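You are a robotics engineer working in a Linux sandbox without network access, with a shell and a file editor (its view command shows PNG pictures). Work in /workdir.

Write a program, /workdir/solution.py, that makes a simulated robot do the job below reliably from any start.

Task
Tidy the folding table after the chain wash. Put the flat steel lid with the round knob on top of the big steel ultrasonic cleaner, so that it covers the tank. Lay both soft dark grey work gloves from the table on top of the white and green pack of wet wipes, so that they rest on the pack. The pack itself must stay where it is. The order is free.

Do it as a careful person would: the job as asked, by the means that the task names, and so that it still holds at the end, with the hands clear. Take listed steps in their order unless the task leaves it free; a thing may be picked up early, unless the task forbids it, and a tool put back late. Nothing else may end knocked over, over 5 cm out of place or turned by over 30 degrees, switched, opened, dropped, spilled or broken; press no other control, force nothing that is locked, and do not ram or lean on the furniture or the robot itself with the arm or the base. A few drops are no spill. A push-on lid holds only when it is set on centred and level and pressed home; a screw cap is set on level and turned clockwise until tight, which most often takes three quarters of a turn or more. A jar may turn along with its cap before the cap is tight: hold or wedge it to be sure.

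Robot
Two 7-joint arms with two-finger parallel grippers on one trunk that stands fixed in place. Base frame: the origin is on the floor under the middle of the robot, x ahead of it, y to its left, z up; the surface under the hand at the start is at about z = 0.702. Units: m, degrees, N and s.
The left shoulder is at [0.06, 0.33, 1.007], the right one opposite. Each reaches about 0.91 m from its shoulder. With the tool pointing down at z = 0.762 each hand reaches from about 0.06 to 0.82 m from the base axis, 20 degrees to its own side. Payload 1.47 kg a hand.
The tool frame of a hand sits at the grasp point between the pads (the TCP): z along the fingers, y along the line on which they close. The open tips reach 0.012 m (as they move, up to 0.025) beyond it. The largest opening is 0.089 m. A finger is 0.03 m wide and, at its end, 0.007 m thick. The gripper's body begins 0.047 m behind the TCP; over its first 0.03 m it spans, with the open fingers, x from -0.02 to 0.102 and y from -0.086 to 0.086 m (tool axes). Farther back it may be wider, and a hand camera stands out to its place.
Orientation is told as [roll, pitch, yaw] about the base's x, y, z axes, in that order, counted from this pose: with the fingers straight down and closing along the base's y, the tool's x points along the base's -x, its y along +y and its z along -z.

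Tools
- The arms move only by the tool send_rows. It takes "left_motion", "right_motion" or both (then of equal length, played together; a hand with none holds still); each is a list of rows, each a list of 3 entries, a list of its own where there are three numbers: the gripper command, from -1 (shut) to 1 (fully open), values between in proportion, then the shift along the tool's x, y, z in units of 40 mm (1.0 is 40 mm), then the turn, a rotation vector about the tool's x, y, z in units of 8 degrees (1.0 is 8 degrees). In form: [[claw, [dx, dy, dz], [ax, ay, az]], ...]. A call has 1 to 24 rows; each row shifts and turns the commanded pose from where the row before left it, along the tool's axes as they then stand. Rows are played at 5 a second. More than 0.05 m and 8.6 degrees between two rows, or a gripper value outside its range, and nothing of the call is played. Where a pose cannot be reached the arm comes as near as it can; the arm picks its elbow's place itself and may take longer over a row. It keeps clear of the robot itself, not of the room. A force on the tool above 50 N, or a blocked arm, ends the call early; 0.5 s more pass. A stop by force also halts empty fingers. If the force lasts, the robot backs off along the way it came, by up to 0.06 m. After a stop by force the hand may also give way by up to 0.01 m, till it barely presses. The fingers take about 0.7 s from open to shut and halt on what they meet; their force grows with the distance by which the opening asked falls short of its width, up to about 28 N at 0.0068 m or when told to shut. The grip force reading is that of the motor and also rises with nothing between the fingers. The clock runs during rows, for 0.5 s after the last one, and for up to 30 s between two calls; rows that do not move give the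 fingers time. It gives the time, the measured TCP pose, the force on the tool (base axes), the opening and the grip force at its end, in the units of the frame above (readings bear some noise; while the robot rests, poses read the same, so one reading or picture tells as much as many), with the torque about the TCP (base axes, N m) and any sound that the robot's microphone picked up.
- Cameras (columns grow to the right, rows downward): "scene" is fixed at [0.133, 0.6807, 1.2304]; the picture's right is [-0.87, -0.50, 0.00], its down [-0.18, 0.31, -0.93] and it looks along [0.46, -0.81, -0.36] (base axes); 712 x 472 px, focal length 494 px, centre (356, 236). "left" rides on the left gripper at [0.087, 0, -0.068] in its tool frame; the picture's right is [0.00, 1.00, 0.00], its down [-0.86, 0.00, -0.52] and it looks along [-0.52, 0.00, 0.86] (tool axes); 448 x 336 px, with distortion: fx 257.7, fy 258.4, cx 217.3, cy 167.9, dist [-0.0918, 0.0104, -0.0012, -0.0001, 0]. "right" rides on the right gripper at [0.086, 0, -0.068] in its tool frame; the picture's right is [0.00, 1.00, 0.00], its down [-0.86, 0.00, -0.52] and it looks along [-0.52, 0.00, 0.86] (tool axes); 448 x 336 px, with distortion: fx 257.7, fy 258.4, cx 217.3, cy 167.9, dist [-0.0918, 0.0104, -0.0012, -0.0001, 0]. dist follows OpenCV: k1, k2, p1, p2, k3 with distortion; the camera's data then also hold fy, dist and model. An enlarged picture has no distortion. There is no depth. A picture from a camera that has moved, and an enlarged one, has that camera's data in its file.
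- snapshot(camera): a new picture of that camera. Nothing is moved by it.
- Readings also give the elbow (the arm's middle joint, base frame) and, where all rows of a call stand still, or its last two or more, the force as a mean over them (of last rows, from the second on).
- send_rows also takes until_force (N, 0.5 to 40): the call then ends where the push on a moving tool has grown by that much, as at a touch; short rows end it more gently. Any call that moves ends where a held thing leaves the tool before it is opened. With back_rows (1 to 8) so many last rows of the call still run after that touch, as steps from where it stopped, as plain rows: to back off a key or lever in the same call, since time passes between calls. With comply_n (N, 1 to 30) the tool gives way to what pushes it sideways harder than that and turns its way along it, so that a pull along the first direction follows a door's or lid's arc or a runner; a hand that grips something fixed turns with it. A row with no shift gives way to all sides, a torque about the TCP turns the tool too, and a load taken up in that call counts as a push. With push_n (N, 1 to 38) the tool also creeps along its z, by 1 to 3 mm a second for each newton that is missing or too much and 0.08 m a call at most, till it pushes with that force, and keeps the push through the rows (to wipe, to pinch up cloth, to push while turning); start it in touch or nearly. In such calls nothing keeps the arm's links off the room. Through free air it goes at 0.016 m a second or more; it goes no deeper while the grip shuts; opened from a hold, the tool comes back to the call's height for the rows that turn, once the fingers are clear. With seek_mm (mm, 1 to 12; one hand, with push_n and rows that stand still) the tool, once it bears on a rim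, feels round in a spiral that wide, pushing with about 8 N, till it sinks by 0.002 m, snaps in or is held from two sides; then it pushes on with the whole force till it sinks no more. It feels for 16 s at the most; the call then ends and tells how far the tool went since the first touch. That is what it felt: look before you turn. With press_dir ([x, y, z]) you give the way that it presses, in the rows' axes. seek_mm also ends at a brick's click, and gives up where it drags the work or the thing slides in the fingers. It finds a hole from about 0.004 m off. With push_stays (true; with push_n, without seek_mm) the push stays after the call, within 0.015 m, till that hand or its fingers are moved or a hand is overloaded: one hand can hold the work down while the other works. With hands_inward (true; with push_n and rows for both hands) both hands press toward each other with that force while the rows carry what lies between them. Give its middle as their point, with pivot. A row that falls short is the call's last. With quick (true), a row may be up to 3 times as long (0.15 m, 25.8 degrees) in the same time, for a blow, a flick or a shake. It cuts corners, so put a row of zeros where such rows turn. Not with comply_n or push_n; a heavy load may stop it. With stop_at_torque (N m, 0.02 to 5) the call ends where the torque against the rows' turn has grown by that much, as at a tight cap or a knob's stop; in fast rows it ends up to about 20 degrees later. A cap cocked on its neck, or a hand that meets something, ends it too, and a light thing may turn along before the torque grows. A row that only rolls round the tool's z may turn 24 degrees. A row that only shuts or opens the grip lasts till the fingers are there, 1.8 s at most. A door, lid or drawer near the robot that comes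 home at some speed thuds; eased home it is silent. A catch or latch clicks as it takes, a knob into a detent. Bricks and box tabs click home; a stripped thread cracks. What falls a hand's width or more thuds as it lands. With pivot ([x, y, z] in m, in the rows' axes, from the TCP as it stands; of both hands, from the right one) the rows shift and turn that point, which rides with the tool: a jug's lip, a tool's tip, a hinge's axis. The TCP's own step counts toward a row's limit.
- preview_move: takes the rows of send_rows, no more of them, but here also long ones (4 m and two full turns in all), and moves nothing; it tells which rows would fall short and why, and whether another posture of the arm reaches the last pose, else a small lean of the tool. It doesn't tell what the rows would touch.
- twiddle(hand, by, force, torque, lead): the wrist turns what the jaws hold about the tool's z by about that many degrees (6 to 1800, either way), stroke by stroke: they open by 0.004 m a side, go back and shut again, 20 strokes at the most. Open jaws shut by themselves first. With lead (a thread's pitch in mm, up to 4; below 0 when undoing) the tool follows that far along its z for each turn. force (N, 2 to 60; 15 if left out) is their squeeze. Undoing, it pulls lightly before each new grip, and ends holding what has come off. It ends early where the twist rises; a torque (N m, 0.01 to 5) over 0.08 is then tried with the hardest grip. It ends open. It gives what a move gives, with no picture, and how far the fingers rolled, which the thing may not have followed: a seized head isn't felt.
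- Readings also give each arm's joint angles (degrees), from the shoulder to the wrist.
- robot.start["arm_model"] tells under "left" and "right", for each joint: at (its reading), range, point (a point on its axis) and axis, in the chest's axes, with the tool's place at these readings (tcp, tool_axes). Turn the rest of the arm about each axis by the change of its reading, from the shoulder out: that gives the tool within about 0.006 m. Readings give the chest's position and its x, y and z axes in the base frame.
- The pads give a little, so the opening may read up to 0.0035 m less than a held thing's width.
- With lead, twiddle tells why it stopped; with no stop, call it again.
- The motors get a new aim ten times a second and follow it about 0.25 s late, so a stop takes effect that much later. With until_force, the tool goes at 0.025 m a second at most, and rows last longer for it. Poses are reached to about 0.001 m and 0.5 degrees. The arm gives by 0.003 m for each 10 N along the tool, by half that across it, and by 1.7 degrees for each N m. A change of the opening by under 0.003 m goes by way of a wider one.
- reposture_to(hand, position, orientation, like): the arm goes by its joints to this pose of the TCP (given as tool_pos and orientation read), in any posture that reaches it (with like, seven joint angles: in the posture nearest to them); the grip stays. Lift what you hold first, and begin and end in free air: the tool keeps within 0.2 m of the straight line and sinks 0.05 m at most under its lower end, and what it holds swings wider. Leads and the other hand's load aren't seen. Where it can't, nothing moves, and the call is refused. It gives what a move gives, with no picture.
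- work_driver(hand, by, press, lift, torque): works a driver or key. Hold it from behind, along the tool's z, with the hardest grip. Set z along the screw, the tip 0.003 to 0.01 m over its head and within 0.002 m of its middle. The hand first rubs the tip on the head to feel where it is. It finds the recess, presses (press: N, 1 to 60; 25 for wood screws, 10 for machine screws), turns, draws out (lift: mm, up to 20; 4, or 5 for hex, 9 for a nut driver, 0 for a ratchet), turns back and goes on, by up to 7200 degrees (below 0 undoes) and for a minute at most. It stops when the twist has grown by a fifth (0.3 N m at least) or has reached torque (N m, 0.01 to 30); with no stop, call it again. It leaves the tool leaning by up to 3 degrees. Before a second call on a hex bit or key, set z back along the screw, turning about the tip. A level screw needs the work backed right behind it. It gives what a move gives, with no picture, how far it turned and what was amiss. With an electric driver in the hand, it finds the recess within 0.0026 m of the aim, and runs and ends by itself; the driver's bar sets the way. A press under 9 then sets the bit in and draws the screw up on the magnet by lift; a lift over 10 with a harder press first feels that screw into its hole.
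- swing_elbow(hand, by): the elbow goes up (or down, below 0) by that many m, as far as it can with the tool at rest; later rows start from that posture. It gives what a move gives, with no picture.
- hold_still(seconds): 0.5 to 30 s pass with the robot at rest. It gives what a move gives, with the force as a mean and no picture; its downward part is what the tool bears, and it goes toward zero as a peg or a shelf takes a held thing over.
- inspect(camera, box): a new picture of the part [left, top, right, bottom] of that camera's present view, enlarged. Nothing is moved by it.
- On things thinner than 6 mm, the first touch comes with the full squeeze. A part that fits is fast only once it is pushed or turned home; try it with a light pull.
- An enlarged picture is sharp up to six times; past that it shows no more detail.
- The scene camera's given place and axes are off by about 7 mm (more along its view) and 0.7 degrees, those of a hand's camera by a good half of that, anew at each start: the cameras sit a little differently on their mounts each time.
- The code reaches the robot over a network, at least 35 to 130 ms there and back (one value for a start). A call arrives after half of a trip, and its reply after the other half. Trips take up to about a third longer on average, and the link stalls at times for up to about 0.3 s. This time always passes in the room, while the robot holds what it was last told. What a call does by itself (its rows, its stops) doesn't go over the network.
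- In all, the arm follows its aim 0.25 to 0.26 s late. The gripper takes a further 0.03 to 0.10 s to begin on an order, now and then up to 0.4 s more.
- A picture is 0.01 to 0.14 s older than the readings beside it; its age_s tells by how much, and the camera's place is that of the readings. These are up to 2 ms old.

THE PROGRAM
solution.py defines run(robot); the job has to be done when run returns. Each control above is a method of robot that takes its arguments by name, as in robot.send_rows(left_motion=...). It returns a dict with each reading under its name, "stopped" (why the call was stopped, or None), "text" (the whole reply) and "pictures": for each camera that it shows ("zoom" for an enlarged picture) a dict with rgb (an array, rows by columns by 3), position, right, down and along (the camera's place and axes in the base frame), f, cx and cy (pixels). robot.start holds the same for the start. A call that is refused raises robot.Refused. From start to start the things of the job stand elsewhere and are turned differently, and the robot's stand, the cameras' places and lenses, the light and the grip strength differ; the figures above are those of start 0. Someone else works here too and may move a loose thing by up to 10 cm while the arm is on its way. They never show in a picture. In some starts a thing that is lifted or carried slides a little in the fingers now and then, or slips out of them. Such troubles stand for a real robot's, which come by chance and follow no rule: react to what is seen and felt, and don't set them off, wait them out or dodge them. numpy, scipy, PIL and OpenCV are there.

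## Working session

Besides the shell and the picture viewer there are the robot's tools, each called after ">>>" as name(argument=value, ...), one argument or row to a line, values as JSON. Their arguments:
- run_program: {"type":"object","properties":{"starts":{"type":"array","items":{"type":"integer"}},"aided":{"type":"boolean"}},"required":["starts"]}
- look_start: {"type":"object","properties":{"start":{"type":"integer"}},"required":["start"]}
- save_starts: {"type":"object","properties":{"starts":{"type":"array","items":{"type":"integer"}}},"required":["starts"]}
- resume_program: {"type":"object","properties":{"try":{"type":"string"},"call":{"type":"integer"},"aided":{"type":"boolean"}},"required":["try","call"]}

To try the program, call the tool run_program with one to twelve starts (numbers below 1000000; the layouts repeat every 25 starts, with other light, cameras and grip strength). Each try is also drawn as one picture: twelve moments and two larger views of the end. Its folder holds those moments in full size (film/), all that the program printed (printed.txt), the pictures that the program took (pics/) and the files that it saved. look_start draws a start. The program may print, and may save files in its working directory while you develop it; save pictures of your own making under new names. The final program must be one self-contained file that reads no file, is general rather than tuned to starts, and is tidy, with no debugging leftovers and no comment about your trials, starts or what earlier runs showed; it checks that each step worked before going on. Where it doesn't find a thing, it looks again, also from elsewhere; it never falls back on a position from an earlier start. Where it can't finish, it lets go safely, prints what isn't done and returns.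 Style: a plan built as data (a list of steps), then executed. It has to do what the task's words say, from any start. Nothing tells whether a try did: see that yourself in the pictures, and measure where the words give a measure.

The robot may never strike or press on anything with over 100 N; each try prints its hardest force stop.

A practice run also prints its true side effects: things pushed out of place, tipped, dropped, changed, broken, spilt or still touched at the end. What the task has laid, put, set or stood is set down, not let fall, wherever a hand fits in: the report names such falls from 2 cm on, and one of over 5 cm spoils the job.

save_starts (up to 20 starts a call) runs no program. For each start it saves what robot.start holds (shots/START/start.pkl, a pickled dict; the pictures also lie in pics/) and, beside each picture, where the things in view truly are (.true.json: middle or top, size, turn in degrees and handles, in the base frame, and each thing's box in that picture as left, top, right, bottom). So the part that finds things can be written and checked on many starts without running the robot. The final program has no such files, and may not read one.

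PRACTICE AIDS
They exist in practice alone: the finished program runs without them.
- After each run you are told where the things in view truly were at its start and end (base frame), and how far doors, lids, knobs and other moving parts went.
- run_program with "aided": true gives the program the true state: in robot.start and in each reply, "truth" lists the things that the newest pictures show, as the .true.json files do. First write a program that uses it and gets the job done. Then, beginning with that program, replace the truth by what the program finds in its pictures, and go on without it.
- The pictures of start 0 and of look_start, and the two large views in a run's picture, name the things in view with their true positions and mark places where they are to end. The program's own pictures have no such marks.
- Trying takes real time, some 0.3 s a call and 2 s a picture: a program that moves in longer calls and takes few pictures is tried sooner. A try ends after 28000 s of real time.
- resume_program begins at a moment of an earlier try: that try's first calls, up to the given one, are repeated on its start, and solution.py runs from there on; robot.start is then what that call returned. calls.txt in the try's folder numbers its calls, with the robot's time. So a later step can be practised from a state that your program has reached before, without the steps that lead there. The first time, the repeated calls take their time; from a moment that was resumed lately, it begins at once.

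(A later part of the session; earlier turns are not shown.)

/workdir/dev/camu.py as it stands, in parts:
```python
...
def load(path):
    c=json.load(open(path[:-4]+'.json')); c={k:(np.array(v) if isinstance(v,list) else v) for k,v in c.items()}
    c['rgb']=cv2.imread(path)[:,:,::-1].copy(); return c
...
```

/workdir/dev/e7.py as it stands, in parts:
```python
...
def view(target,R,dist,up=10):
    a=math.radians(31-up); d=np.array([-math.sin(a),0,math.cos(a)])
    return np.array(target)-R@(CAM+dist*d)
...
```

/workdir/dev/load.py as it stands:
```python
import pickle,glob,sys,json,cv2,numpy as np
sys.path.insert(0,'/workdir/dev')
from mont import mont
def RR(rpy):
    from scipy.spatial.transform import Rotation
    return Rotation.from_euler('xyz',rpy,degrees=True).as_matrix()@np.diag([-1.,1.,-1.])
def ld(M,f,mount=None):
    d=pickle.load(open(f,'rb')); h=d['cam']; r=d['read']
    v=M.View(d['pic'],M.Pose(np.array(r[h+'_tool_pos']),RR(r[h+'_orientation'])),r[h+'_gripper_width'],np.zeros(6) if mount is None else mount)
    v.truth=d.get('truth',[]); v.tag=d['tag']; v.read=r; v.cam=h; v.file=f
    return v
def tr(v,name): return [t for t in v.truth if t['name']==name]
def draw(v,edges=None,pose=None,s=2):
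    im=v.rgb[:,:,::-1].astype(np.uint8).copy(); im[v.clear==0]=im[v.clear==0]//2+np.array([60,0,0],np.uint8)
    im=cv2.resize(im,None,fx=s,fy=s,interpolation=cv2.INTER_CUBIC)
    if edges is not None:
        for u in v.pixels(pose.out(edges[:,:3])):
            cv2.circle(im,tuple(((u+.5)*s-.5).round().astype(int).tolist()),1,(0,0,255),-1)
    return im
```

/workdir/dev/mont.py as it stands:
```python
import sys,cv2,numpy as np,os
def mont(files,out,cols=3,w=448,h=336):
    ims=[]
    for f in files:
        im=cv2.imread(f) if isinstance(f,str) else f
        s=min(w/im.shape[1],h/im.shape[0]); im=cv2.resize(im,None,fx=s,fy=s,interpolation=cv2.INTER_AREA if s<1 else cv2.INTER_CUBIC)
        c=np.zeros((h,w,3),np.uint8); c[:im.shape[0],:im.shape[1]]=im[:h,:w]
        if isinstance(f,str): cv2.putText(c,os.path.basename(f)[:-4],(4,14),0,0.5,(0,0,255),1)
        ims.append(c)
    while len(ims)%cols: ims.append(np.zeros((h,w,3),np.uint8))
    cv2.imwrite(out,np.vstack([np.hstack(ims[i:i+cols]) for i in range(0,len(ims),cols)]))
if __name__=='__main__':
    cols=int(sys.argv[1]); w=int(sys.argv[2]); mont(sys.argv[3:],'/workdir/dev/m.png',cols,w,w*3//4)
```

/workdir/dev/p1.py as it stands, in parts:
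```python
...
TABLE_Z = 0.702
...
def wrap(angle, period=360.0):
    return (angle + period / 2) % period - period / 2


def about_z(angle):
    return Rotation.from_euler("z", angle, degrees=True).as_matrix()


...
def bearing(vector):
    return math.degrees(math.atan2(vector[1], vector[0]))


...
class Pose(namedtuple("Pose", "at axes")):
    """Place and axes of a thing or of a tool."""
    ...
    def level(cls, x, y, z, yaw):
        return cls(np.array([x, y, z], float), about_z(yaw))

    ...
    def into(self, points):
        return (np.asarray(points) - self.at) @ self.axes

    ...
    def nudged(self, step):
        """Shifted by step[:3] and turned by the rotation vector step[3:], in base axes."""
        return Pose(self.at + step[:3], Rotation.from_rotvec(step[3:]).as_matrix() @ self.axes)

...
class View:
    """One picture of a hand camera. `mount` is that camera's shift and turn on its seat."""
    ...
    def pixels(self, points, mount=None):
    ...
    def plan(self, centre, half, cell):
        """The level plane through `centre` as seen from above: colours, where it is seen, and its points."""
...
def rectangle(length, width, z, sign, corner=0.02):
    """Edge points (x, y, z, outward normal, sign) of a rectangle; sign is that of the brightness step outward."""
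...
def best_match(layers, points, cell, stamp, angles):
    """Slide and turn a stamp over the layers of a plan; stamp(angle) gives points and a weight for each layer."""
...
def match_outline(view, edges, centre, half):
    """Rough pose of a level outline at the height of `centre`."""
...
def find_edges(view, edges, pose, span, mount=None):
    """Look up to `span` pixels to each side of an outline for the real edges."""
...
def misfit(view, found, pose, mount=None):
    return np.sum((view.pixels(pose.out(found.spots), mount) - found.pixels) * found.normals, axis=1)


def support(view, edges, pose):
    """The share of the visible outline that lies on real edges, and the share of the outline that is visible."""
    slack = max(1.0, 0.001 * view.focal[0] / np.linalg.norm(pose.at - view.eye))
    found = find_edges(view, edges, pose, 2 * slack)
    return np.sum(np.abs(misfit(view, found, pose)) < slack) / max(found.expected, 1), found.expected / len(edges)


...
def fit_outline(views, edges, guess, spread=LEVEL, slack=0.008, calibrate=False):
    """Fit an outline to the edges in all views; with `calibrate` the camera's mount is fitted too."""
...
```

View /workdir/dev/m.png

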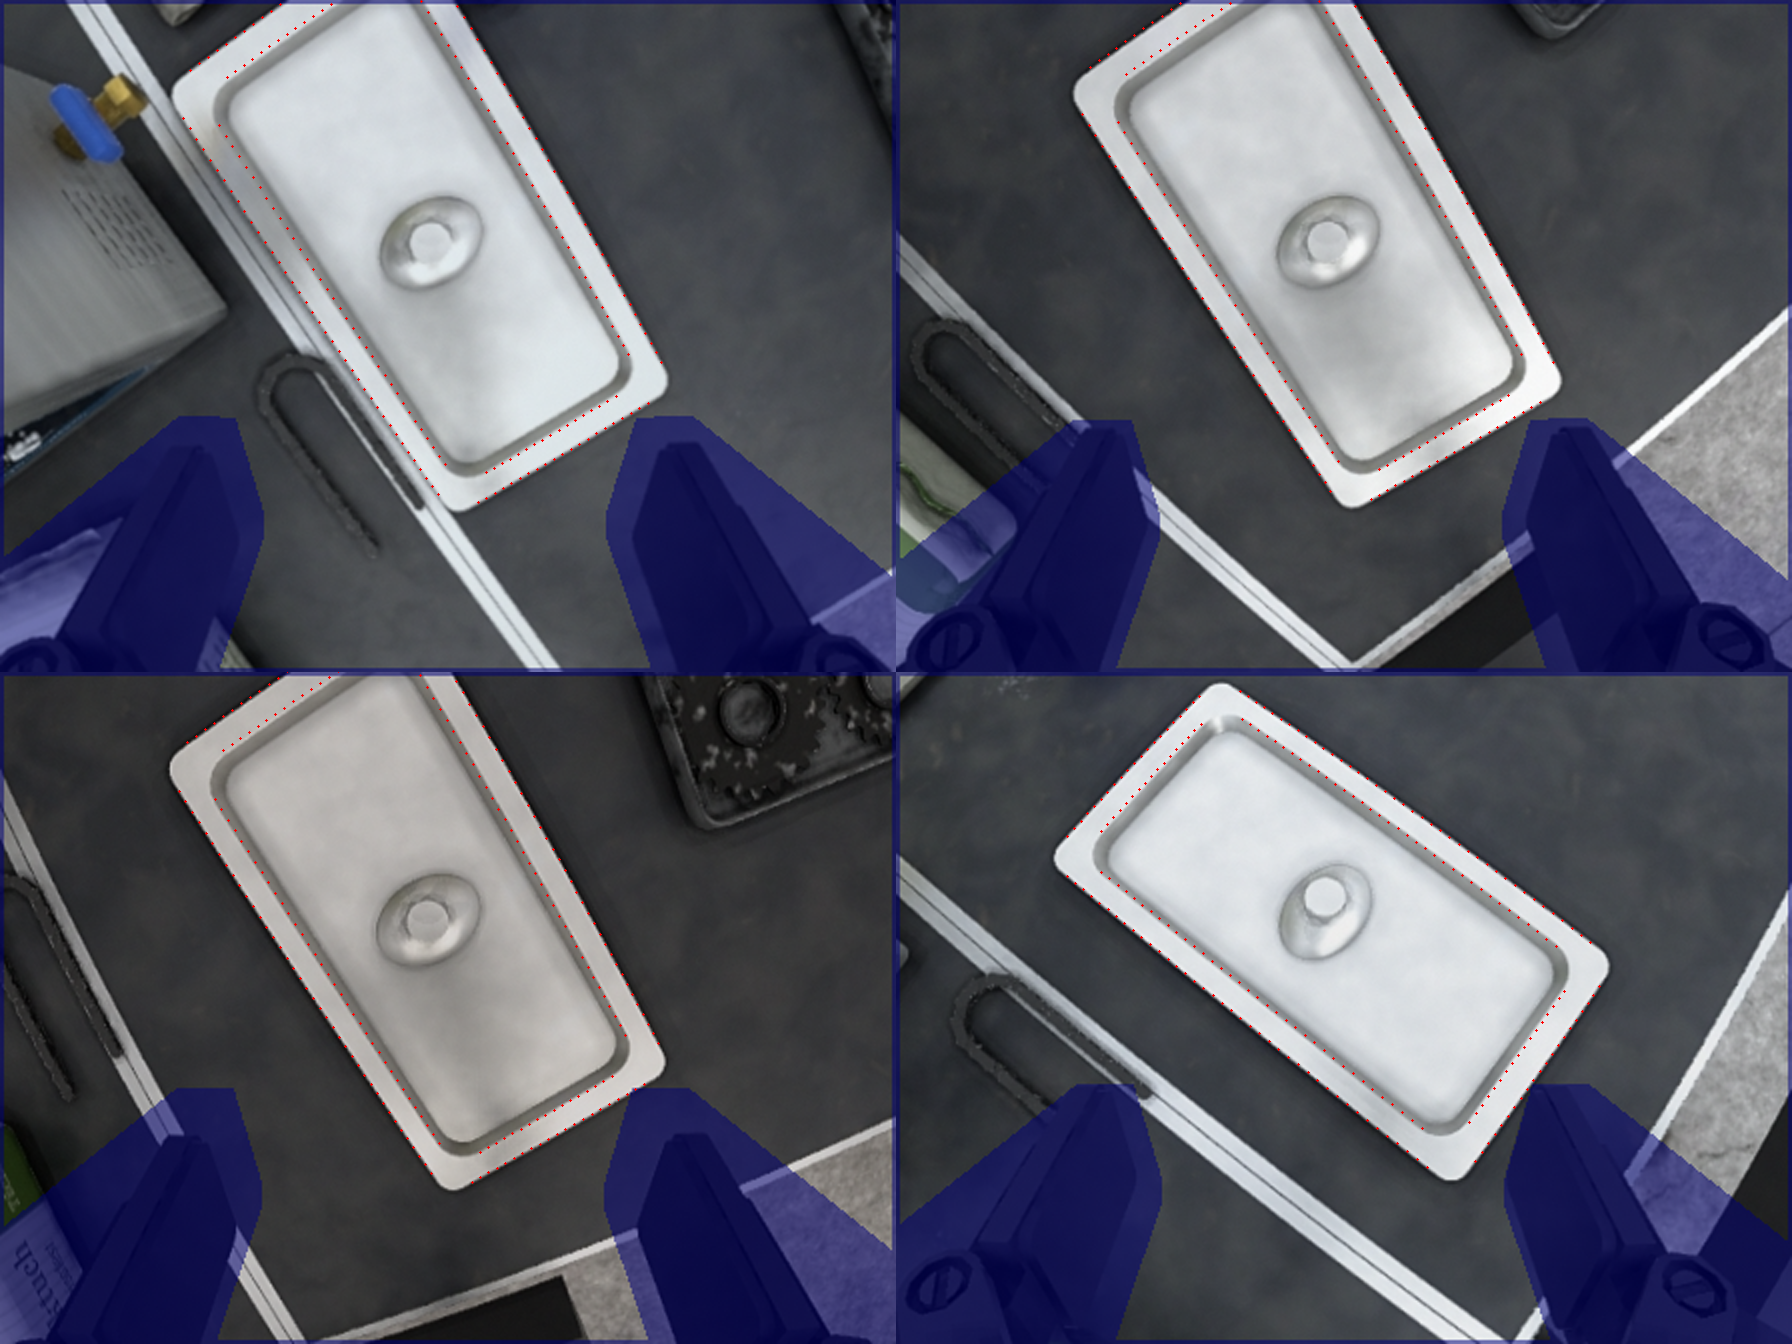

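```bash
cd /workdir/dev && cat > t2.py <<'E'
from load import *
import p1 as M, time
from scipy.optimize import least_squares
def model(d): return np.vstack([M.rectangle(d[0],d[1],d[4],-1),M.rectangle(d[2],d[3],d[5],1)])
d=np.array([.326,.171,.290,.135,0,0])
S={}
for s in (1,2,3,4):
    vs=[ld(M,f) for f in sorted(glob.glob(f'/workdir/runs/009_start{s}/v*_lid*.pkl'))]
    t=tr(vs[0],'steel lid')[0]
    vs=[v for v in vs if v.tag in('lid0','lid90','lid180','lidnear','lidhover') and tr(v,'steel lid')[0]['centre']==t['centre']]
    q,m=M.fit_outline(vs[:4],model(d),M.Pose.level(*t['centre'][:2],.7125,t['yaw']+90),calibrate=True)
    S[s]=[vs,q,m]
for it in range(3):
    F={}
    for s,(vs,q,m) in S.items():
        F[s]=[(v,k,M.find_edges(v,e,q,2.5,m)) for v in vs for k,e in enumerate([M.rectangle(d[0],d[1],d[4],-1),M.rectangle(d[2],d[3],d[5],1)])]
    def res(x):
        out=[]
        for i,(s,(vs,q,m)) in enumerate(S.items()):
            y=x[7+9*i:16+9*i]; mm=m+y[3:]; qq=q.nudged(np.r_[y[:2],0,0,0,y[2]])
            out.append(mm/M.MOUNT_SPREAD*.3)
            for v,k,f in F[s]:
                sp=f.spots*[1+x[2*k]/d[2*k],1+x[2*k+1]/d[2*k+1],1]+[0,0,x[4+k]]
                out.append(M.misfit(v,f._replace(spots=sp),qq,mm)+x[6]*(1 if k==0 else -1))
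        return np.concatenate(out)
    r=least_squares(res,np.zeros(7+36),loss='soft_l1',f_scale=.3,x_scale=1e-3); x=r.x
    d+=x[:6]
    for i,s in enumerate(S):
        y=x[7+9*i:16+9*i]; S[s][2]=S[s][2]+y[3:]; S[s][1]=S[s][1].nudged(np.r_[y[:2],0,0,0,y[2]])
    print(d.round(4),'bias px',x[6].round(2),'rms',np.median(abs(r.fun)).round(3))
for s in S: print(s,S[s][1].at.round(4),(S[s][2]*1000).round(1))
pickle.dump({s:S[s][2] for s in S},open('mounts.pkl','wb'))
# rim pictures
ims=[]
for s in S:
    for tag in('rim','liddone'):
        v=ld(M,glob.glob(f'/workdir/runs/009_start{s}/v*_{tag}.pkl')[0],S[s][2]) if glob.glob(f'/workdir/runs/009_start{s}/v*_{tag}.pkl') else None
        if v is None: continue
        t=tr(v,'cleaner rim'); 
        if t: C=t[0]
        if tag=='liddone':
            L=tr(v,'steel lid')[0]
            q,_=M.fit_outline([v],model(d),M.Pose.level(*C['top'][:2],.9655,C['yaw']+180),spread=np.array([.02,.02,.005,.03,.03,.1]))
            print(s,'done',L['centre'],L['yaw'],L['tilt'],q.at.round(4),round(q.yaw,2),q.axes[:,2].round(3),M.support(v,model(d),q))
            continue
        P=M.Pose.level(*C['top'],C['yaw']+180); print(s,C)
        g=np.stack(np.meshgrid(np.arange(.19,-.19,-.0005),np.arange(-.115,.115,.0005)[::-1]*-1,indexing='xy'),-1)
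        pts=P.out(np.concatenate([g,0*g[...,:1]],-1)); im=cv2.remap(v.rgb,v.pixels(pts).astype(np.float32),None,cv2.INTER_CUBIC).clip(0,255).astype(np.uint8)[:,:,::-1].copy()
        for a,b in[(.16,.088),(.147,.07)]:
            for sx in(-1,1):
                for sy in(-1,1): cv2.circle(im,(int(380+sx*a*2000),int(230+sy*b*2000)),2,(0,0,255),-1)
        ims.append(im)
mont(ims,'m.png',2,760,460)
E
python t2.py
```

```text
[ 3.307e-01  1.748e-01  2.923e-01  1.405e-01 -2.000e-04 -1.100e-03] bias px -0.61 rms 0.171
[ 0.3268  0.1715  0.2922  0.1421 -0.0011 -0.0012] bias px 0.13 rms 0.134
[ 0.3265  0.1712  0.2921  0.1422 -0.0013 -0.0013] bias px 0.17 rms 0.126
1 [ 0.6079 -0.3501  0.7125] [ 0.8  0.1  6.3  1.9 -1.9 13.8]
2 [ 0.4493 -0.4671  0.7125] [-3.9  0.3  1.3 -4.7 11.3 -6.4]
3 [ 0.4593 -0.4742  0.7127] [-0.4 -4.2  8.7 -1.3  3.9  8.5]
4 [ 0.4941 -0.2543  0.7124] [ 2.7  3.7 -0.7 -6.2  0.7  3. ]
1 {'name': 'cleaner rim', 'top': [0.718, -0.061, 0.964], 'size': [0.32, 0.176], 'yaw': -88.0}
2 {'name': 'cleaner rim', 'top': [0.718, -0.061, 0.964], 'size': [0.32, 0.176], 'yaw': -88.0}
2 done [0.72, -0.062, 0.973] -178.0 2 [ 0.7206 -0.0611  0.9699] 92.29 [-0.033  0.009  0.999] (np.float64(1.0), 0.9912280701754386)
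3 {'name': 'cleaner rim', 'top': [0.718, -0.061, 0.964], 'size': [0.32, 0.176], 'yaw': -88.0}
3 done [0.717, -0.061, 0.969] 2.0 0 [ 0.718  -0.0616  0.9664] 91.94 [ 0.003 -0.001  1.   ] (np.float64(1.0), 0.9956140350877193)
4 {'name': 'cleaner rim', 'top': [0.768, 0.089, 0.964], 'size': [0.32, 0.176], 'yaw': -88.0}
4 done [0.769, 0.09, 0.974] 2.0 3 [0.7703 0.0896 0.9701] 92.16 [-0.044 -0.     0.999] (np.float64(1.0), 0.9780701754385965)
```

View /workdir/dev/m.png

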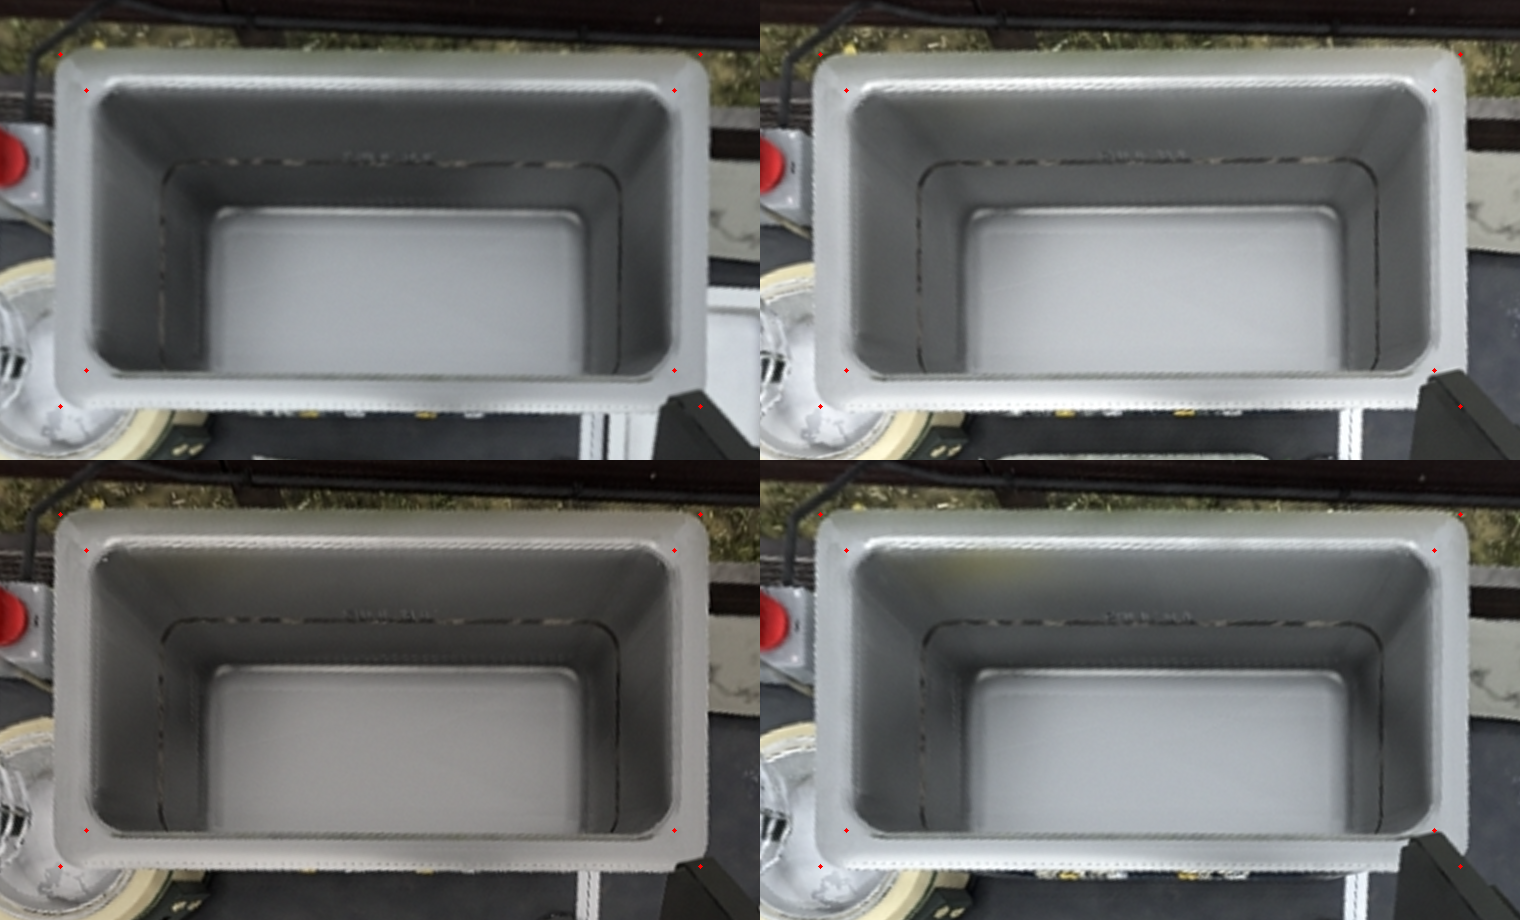

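```bash
cd /workdir/dev
cat > t3.py <<'E'
from load import *
import p1 as M, time
MT=pickle.load(open('mounts.pkl','rb'))
RIM=np.vstack([M.rectangle(.326,.180,0,-1),M.rectangle(.290,.143,0,1,.025)])
ims=[]
for s in (1,2,3,4):
    v=ld(M,glob.glob(f'/workdir/runs/009_start{s}/v*_rim.pkl')[0],MT[s]); C=tr(v,'cleaner rim')[0]
    sc,p=M.match_outline(v,RIM,np.array([.65,0,.964]),0.42)
    q,_=M.fit_outline([v],RIM,p); q2,_=M.fit_outline([v],RIM,p,spread=np.array([.02,.02,.003,.002,.002,.1]))
    print(s,round(sc,2),((q.at-C['top'])*1000).round(1),round(q.yaw,2),np.round(M.support(v,RIM,q),2),((q2.at-C['top'])*1000).round(1))
def top(v,P,hx,hy,res=.001):
    g=np.stack(np.meshgrid(np.arange(-hx,hx,res),np.arange(hy,-hy,-res),indexing='xy'),-1)
    pts=P.out(np.concatenate([g,0*g[...,:1]],-1)); im=cv2.remap(v.rgb,v.pixels(pts).astype(np.float32),None,cv2.INTER_CUBIC).clip(0,255).astype(np.uint8)[:,:,::-1].copy()
    for a in np.arange(-.3,.3,.05):
        for b in np.arange(-.3,.3,.05): cv2.circle(im,(int(round((hx+a)/res)),int(round((hy-b)/res))),1,(0,0,255),-1)
    return im
for s in (2,3,4):
    fs=sorted(glob.glob(f'/workdir/runs/009_start{s}/v*.pkl'))
    V={}
    for f in fs:
        v=ld(M,f); V.setdefault(v.tag,[]).append(v)
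    v=V['survey'][0]; pk=tr(v,'wet wipes pack')[0]
    ims.append(top(v,M.Pose.level(*pk['centre'][:2],.792,pk['yaw']),.16,.12,.0008))
    C=tr(V['rim'][0],'cleaner rim')[0]['top']
    ims.append(top(v,M.Pose.level(C[0]-.063,C[1]+.27,.82,-90),.16,.12,.0008))
    for v in V['glovenear']:
        g=max([t for t in tr(v,'work glove') if t['top_z']<.77],key=lambda t:t['top_z']); c=np.array(g['corners']); a=c[np.argsort(c[:,1])[:2]].mean(0); u=g['centre']-a
        ims.append(top(v,M.Pose.level(*(a+.1*u/np.linalg.norm(u)*[1,1,0]),M.bearing(u)),.16,.12,.0008)); print(s,a.round(3),g['centre'],g['top_z'])
mont(ims,'m.png',4,400,300)
E
python t3.py
```

```text
1 0.67 [-0.9 -0.7  0.1] 91.48 [0.78 0.99] [-1.  -0.7  0.3]
2 0.71 [-0.3  0.2  0. ] 92.43 [0.83 0.99] [-0.3  0.2  0.1]
3 0.7 [-0.5 -0.6  0.4] 91.68 [0.84 0.99] [-0.7 -0.5  0.8]
4 0.69 [-0.6 -0.8  0.1] 91.77 [0.84 0.98] [-0.7 -0.8  0.3]
2 [0.498 0.1   0.725] [0.506, 0.204, 0.726] 0.737
2 [0.517 0.107 0.709] [0.508, 0.21, 0.71] 0.72
3 [0.498 0.1   0.725] [0.506, 0.204, 0.726] 0.737
3 [0.516 0.112 0.709] [0.507, 0.214, 0.71] 0.72
4 [0.548 0.25  0.725] [0.556, 0.354, 0.726] 0.737
4 [0.545 0.262 0.709] [0.554, 0.365, 0.71] 0.72
```

View /workdir/dev/m.png

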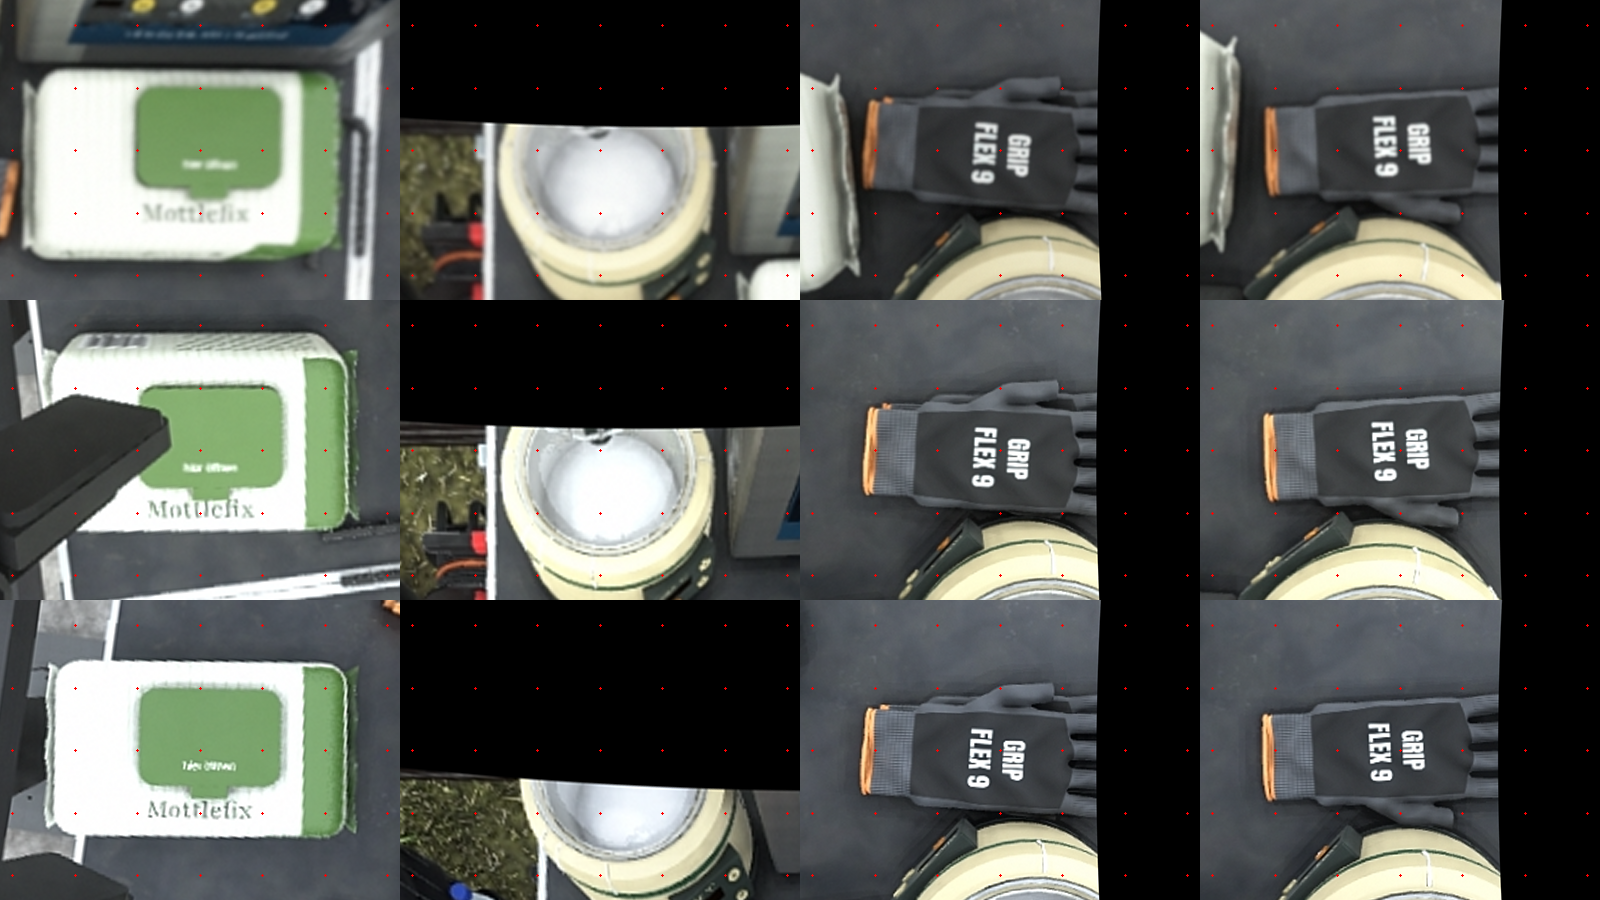

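```bash
cd /workdir/dev && cat > p2.py <<'E'


# ------------------------------------------------------------ the known things

LID_EDGES = np.vstack([rectangle(0.3265, 0.1712, 0, -1), rectangle(0.292, 0.142, 0, 1)])
LID_Z = TABLE_Z + 0.0092                    # flange of the lid as it lies on the table
KNOB = np.array([0, 0, 0.016])              # head of the knob, from the flange
KNOB_WIDTH = 0.0235
RIM_EDGES = np.vstack([rectangle(0.326, 0.180, 0, -1), rectangle(0.290, 0.143, 0, 1, corner=0.025)])
RIM_Z = TABLE_Z + 0.262
PACK_Z = TABLE_Z + 0.090                    # top of the pack's flap
PACK_HALF = np.array([0.125, 0.075])
FLAP_EDGES = rectangle(0.115, 0.079, 0, 1, corner=0.012) + [0.0085, 0.0105, 0, 0, 0, 0, 0]
POT_Z = TABLE_Z + 0.125                     # top of the cream pot that stands beside the gloves
CUFF_WIDTH = 0.069
CUFF_TO_PRINT = 0.098


def grid(half_x, half_y, cell):
    x, y = np.meshgrid(np.arange(-half_x, half_x + 1e-6, cell), np.arange(-half_y, half_y + 1e-6, cell))
    return np.column_stack([x.ravel(), y.ravel(), np.zeros(x.size)])


def balanced(inside):
    """Stamp weights that give 0 on an even surface and 1 on a perfect match."""
    return np.where(inside, 0.5 / inside.sum(), -0.5 / (~inside).sum())[:, None]


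def match_pack(view, centre, half):
    """The pack shows a green flap and a green band on white."""
    cell = 0.003
    rgb, seen, points = view.plan(np.r_[centre[:2], PACK_Z], half, cell)
    red, green, blue = np.moveaxis(rgb, -1, 0)
    is_green = (green > 1.12 * red) & (green > 1.25 * blue) & (green > 70)
    is_white = rgb.min(axis=2) > 165
    spots = grid(0.111, 0.066, cell)
    painted = np.all(np.abs(spots[:, :2] - [0.0085, 0.0105]) < [0.057, 0.039], axis=1) | (spots[:, 0] > 0.084)
    weights = balanced(painted)
    return best_match([seen * (is_green * 1.0 - is_white)], points, cell,
                      lambda angle: (spots @ about_z(angle).T, weights), np.arange(-180, 180, 3.0))


def match_pot(view, centre, half):
    """The pot shows a cream ring round a steel bowl."""
    cell = 0.002
    rgb, seen, points = view.plan(np.r_[centre[:2], POT_Z], half, cell)
    red, green, blue = np.moveaxis(rgb, -1, 0)
    is_cream = (green > 1.08 * blue) & (red > 0.97 * green) & (red < 1.18 * green) & (red > 130)
    spots = grid(0.08, 0.08, cell)
    radius = np.linalg.norm(spots, axis=1)
    ring = (radius > 0.058) & (radius < 0.078)
    return best_match([seen * (2.0 * is_cream - 1)], points, cell,
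                      lambda angle: (spots[ring], balanced(radius[ring] > 0.068)), [0.0])


Cuff = namedtuple("Cuff", "pose eye printed")


def glove_layers(rgb, seen, cell):
    """Where a plan shows orange trim, white print on dark cloth, and dark cloth."""
    red, green, blue = np.moveaxis(rgb, -1, 0)
    hue = (green - blue) / np.maximum(red - blue, 1)
    orange = (red > 1.4 * blue) & (red > blue + 40) & (hue > 0.2) & (hue < 0.68)
    grey = rgb.mean(axis=2)
    size = int(0.012 / cell) | 1
    ground = cv2.morphologyEx(grey, cv2.MORPH_OPEN, np.ones((size, size), np.uint8))
    plain = np.ptp(rgb, axis=2) < 0.2 * grey + 5
    printed = plain & (grey > 1.5 * ground + 20) & (ground < 130)
    return orange & seen, printed & seen, plain & (grey < 130) & seen


def match_cuffs(view, centre, half, most=2):
    """Gloves at the height of `centre`, each as the middle of its orange trim, with x toward its fingers."""
    cell = 0.002
    rgb, seen, points = view.plan(centre, half, cell)
    orange, printed, dark = glove_layers(rgb, seen, cell)
    parts = [(grid(0.002, 0.032, cell), [1, 0, 0]),
             (grid(0.004, 0.032, cell) + [0.02, 0, 0], [-1, 0, 0.3]),
             (grid(0.020, 0.020, cell) + [CUFF_TO_PRINT, 0, 0], [0, 2, 0])]
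    spots = np.vstack([part for part, _ in parts])
    weights = np.vstack([np.tile(np.array(weight) / len(part), (len(part), 1)) for part, weight in parts])
    cuffs = []
    for _ in range(most):
        near_trim = cv2.dilate(orange.astype(np.uint8), np.ones((3, 3), np.uint8))
        _, rough = best_match([near_trim, printed, dark], points, cell,
                              lambda angle: (spots @ about_z(angle).T, weights), np.arange(-180, 180, 6.0))
        cuff = refine_cuff(view, rough)
        if cuff:
            cuffs.append(cuff)
        local = np.abs(rough.into(points))
        orange &= (local[..., 0] > 0.02) | (local[..., 1] > 0.04)
        printed &= np.linalg.norm(points - rough.out([CUFF_TO_PRINT, 0, 0]), axis=-1) > 0.036
    return cuffs


def refine_cuff(view, rough):
    """Centre a rough cuff pose on the trim and aim it along the glove; None where there is no trim."""
    cell = 0.001
    rgb, seen, points = view.plan(rough.out([0.05, 0, 0]), 0.11, cell)
    orange, printed, _ = glove_layers(rgb, seen, cell)
    pose = rough
    for _ in range(3):
        local = pose.into(points)
        trim = local[orange & (np.abs(local[..., 0]) < 0.012) & (np.abs(local[..., 1]) < 0.042)]
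        if len(trim) < 100 or np.ptp(trim[:, 1]) < 0.6 * CUFF_WIDTH:
            return None
        middle = np.array([np.median(trim[:, 0]), np.percentile(trim[:, 1], [3, 97]).mean(), 0])
        turn = -math.degrees(math.atan(np.polyfit(trim[:, 1], trim[:, 0], 1)[0]))
        letters = local[printed & (np.linalg.norm(local - [CUFF_TO_PRINT, 0, 0], axis=-1) < 0.036)]
        has_print = len(letters) > 150
        if has_print:
            turn = 0.3 * turn + 0.7 * bearing(letters.mean(axis=0) - middle)
        pose = Pose.level(*pose.out(middle), pose.yaw + turn)
    return Cuff(pose, view.eye, has_print)


def cross_sights(first, second):
    """Where two lines of sight onto the same cuff meet, and by how much they miss each other."""
    rays = [cuff.pose.at - cuff.eye for cuff in (first, second)]
    reach = np.linalg.lstsq(np.column_stack([rays[0], -rays[1]]), second.eye - first.eye, rcond=None)[0]
    ends = first.eye + reach[0] * rays[0], second.eye + reach[1] * rays[1]
    return ends[1], np.linalg.norm(ends[1] - ends[0])
E
cat p1.py p2.py > V.py
cat > t4.py <<'E'
from load import *
import V as M, time
def start(s,h):
    d=pickle.load(open(f'/workdir/shots/{s}/start.pkl','rb'))
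    v=M.View(d['pictures'][h],M.Pose(np.array(d[h+'_tool_pos']),RR(d[h+'_orientation'])),.0887,np.zeros(6))
    v.truth=[t for k in('left','right','scene') for t in json.load(open(f'/workdir/shots/{s}/pics/000_{k}.true.json'))['things']]
    return v
if __name__=='__main__':
  for s in range(25):
    v=start(s,'left'); pk=tr(v,'wet wipes pack')[0]; C=np.array(tr(v,'cleaner rim')[0]['top']); t0=time.time()
    sc,p=M.match_pack(v,np.array([.5,0]),.35); t1=time.time()
    sp,q=M.match_pot(v,np.array([.65,.25]),.25); t2=time.time()
    g=max(tr(v,'work glove'),key=lambda t:t['top_z']); c=np.array(g['corners']); a=c[np.argsort(c[:,1])[:2]].mean(0)
    cu=M.match_cuffs(v,np.array([.5,.15,.725]),.35); t3=time.time()
    print(s,'pack',round(sc,2),((p.at-pk['centre'])[:2]*1000).round(),round(M.wrap(p.yaw-pk['yaw'])),'pot',round(sp,2),((q.at-C)[:2]*1000).round(),'cuffs',[(((k.pose.at-a)[:2]*1000).round().tolist(),round(k.pose.yaw),k.printed) for k in cu],np.round([t1-t0,t2-t1,t3-t2],1))
E
python t4.py
```

```text
0 pack 0.87 [-6.  4.] -1 pot 0.52 [-86. 269.] cuffs [([-10.0, 2.0], 74, True), ([66.0, 274.0], -161, True)] [1.  0.  3.8]
1 pack 0.9 [-9. -4.] 0 pot 0.5 [-86. 263.] cuffs [([-12.0, -5.0], 76, True), ([98.0, 271.0], -161, True)] [0.6 0.  3.2]
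2 pack 0.87 [-5.  0.] -2 pot 0.56 [-86. 265.] cuffs [([-9.0, -2.0], 79, False), ([83.0, 265.0], -160, True)] [0.6 0.  3.2]
3 pack 0.87 [5. 9.] 1 pot 0.54 [-80. 273.] cuffs [([-3.0, 4.0], 77, True), ([86.0, 276.0], -161, True)] [0.8 0.  4.7]
4 pack 0.9 [3. 9.] -2 pot 0.35 [-94. 269.] cuffs [([-4.0, 3.0], 77, True)] [0.9 0.  4.4]
5 pack 0.91 [-5.  3.] 1 pot 0.59 [-82. 263.] cuffs [([-15.0, 1.0], 74, True)] [0.7 0.  3.8]
6 pack 0.9 [8. 0.] 0 pot 0.51 [-78. 267.] cuffs [([0.0, -6.0], 76, True), ([111.0, 284.0], -159, True)] [0.7 0.  4.5]
7 pack 0.86 [-6. -6.] -1 pot 0.55 [-84. 265.] cuffs [([-8.0, -5.0], 80, True)] [0.9 0.  4.4]
8 pack 0.9 [-2.  4.] 1 pot 0.46 [-88. 271.] cuffs [([-6.0, 0.0], 77, True), ([66.0, 272.0], -162, True)] [0.8 0.  4.6]
9 pack 0.92 [-7.  5.] 0 pot 0.68 [-84. 267.] cuffs [([95.0, 271.0], -161, True), ([-15.0, -0.0], 75, True)] [0.9 0.  4.5]
10 pack 0.85 [-1.  0.] 0 pot 0.58 [-82. 267.] cuffs [([97.0, 273.0], -161, True), ([-7.0, -2.0], 79, False)] [1.  0.  4.2]
11 pack 0.8 [-4. 10.] 0 pot 0.55 [-88. 269.] cuffs [([-11.0, 4.0], 75, True)] [0.7 0.  3.9]
12 pack 0.86 [3. 0.] -1 pot 0.5 [-88. 267.] cuffs [([-6.0, -4.0], 78, False), ([68.0, 267.0], -161, True)] [0.9 0.  4.7]
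13 pack 0.91 [5. 8.] 1 pot 0.59 [-90. 267.] cuffs [([-5.0, 3.0], 74, True)] [1.  0.  4.1]
14 pack 0.84 [ 1. -2.] -1 pot 0.57 [-88. 265.] cuffs [([-9.0, -4.0], 72, True), ([84.0, 279.0], -162, True)] [0.8 0.  4.6]
15 pack 0.87 [-5.  0.] 1 pot 0.54 [-88. 265.] cuffs [([-11.0, -0.0], 77, True)] [0.9 0.  4.4]
16 pack 0.91 [-3.  2.] 1 pot 0.46 [-90. 269.] cuffs [([-11.0, 2.0], 78, True)] [0.8 0.  4.9]
17 pack 0.89 [-5.  3.] 1 pot 0.61 [-76. 267.] cuffs [([-9.0, -1.0], 77, True), ([82.0, 146.0], 131, True)] [0.8 0.  4.2]
18 pack 0.82 [5. 5.] 0 pot 0.49 [-84. 265.] cuffs [([-6.0, 1.0], 76, True)] [0.6 0.  3.4]
19 pack 0.88 [-8. 15.] 1 pot 0.62 [-88. 277.] cuffs [([-12.0, 11.0], 75, True), ([95.0, 275.0], -164, True)] [0.7 0.  4.6]
20 pack 0.93 [3. 4.] -1 pot 0.49 [-80. 269.] cuffs [([102.0, 278.0], -159, True), ([-3.0, -0.0], 79, False)] [0.8 0.  4.1]
21 pack 0.74 [-1.  2.] 0 pot 0.41 [-82. 263.] cuffs [([93.0, 164.0], 134, True), ([-7.0, 2.0], 74, True)] [0.8 0.  3.9]
22 pack 0.91 [6. 0.] -1 pot 0.6 [-76. 263.] cuffs [([2.0, -2.0], 76, True)] [0.6 0.  4.3]
23 pack 0.86 [0. 0.] 2 pot 0.56 [-84. 267.] cuffs [([-7.0, -4.0], 77, True), ([94.0, 280.0], -161, True)] [1. 0. 5.]
24 pack 0.89 [-7.  0.] 0 pot 0.58 [-90. 267.] cuffs [([-14.0, -1.0], 76, True), ([50.0, 270.0], -163, True)] [0.8 0.  4.7]
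```

```bash
cd /workdir/dev && cat > t5.py <<'E'
from load import *
import V as M, time
from t4 import start
ims=[];ML={}
def top(v,P,hx,hy,res=.001,rings=()):
    g=np.stack(np.meshgrid(np.arange(-hx,hx,res),np.arange(hy,-hy,-res),indexing='xy'),-1)
    pts=P.out(np.concatenate([g,0*g[...,:1]],-1)); im=cv2.remap(v.rgb,v.pixels(pts).astype(np.float32),None,cv2.INTER_CUBIC).clip(0,255).astype(np.uint8)[:,:,::-1].copy()
    for r in rings: cv2.circle(im,(int(hx/res),int(hy/res)),int(r/res),(0,0,255),1)
    return im
if __name__=='__main__':
  for s in (1,2,3,4):
    fs=sorted(glob.glob(f'/workdir/runs/009_start{s}/v*.pkl')); V={}
    for f in fs:
        v=ld(M,f)
        if v.cam=='left' or v.tag=='rim': V.setdefault(v.tag,[]).append(v)
    vs=[V[t][0] for t in('start','left90','survey','glovenear') if t in V]
    pk=[t for v in vs for t in tr(v,'wet wipes pack')][0]
    sc,p=M.match_pack(vs[0],np.array([.5,0]),.35)
    q,m=M.fit_outline(vs,M.FLAP_EDGES,p,calibrate=True,slack=.012)
    for l in V.values():
        for v in l: v.mount=m
    ML[s]=m
    print(s,((q.at-pk['centre'])*1000).round(1),round(q.yaw-pk['yaw'],1),(m*1000).round(1),[np.round(M.support(v,M.FLAP_EDGES,q),2).tolist() for v in vs])
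    C=np.array(tr(V['rim'][0],'cleaner rim')[0]['top'])
    if s in(2,3):
      for z in(.82,.85):
        for v in [V['start'][0],V['survey'][0],V['glovenear'][0],V['final'][0]]:
            ims.append(top(v,M.Pose.level(C[0]-.063,C[1]+.27,z,-90),.16,.12,.0008,(.06,.08)))
  mont(ims,'m.png',4,400,300); pickle.dump(ML,open('mountsL.pkl','wb'))
E
python t5.py
```

```text
1 [-1.3 -2.7 48.1] -0.1 [ 1.2  0.2  4.3 -1.7  3.9  1.4] [[0.54, 1.0], [0.0, 0.0], [0.57, 1.0], [0.66, 0.76]]
2 [-1.9  3.6 48. ] -0.8 [ 0.3  1.9  1.9 -0.6  1.6  0.9] [[0.87, 1.0], [0.0, 0.0], [0.5, 1.0], [0.89, 0.78]]
3 [ 2.7  6.7 48. ] 0.1 [-2.8 -1.4  2.1  1.4 -1.6  0.3] [[0.63, 1.0], [0.0, 0.0], [0.63, 0.76], [0.47, 0.33]]
4 [ 0.1  4.2 48. ] -1.0 [-2.9 -0.9 -2.2  1.7 -3.5  0.7] [[0.63, 1.0], [0.38, 0.35], [0.91, 1.0], [0.0, 0.02]]
```

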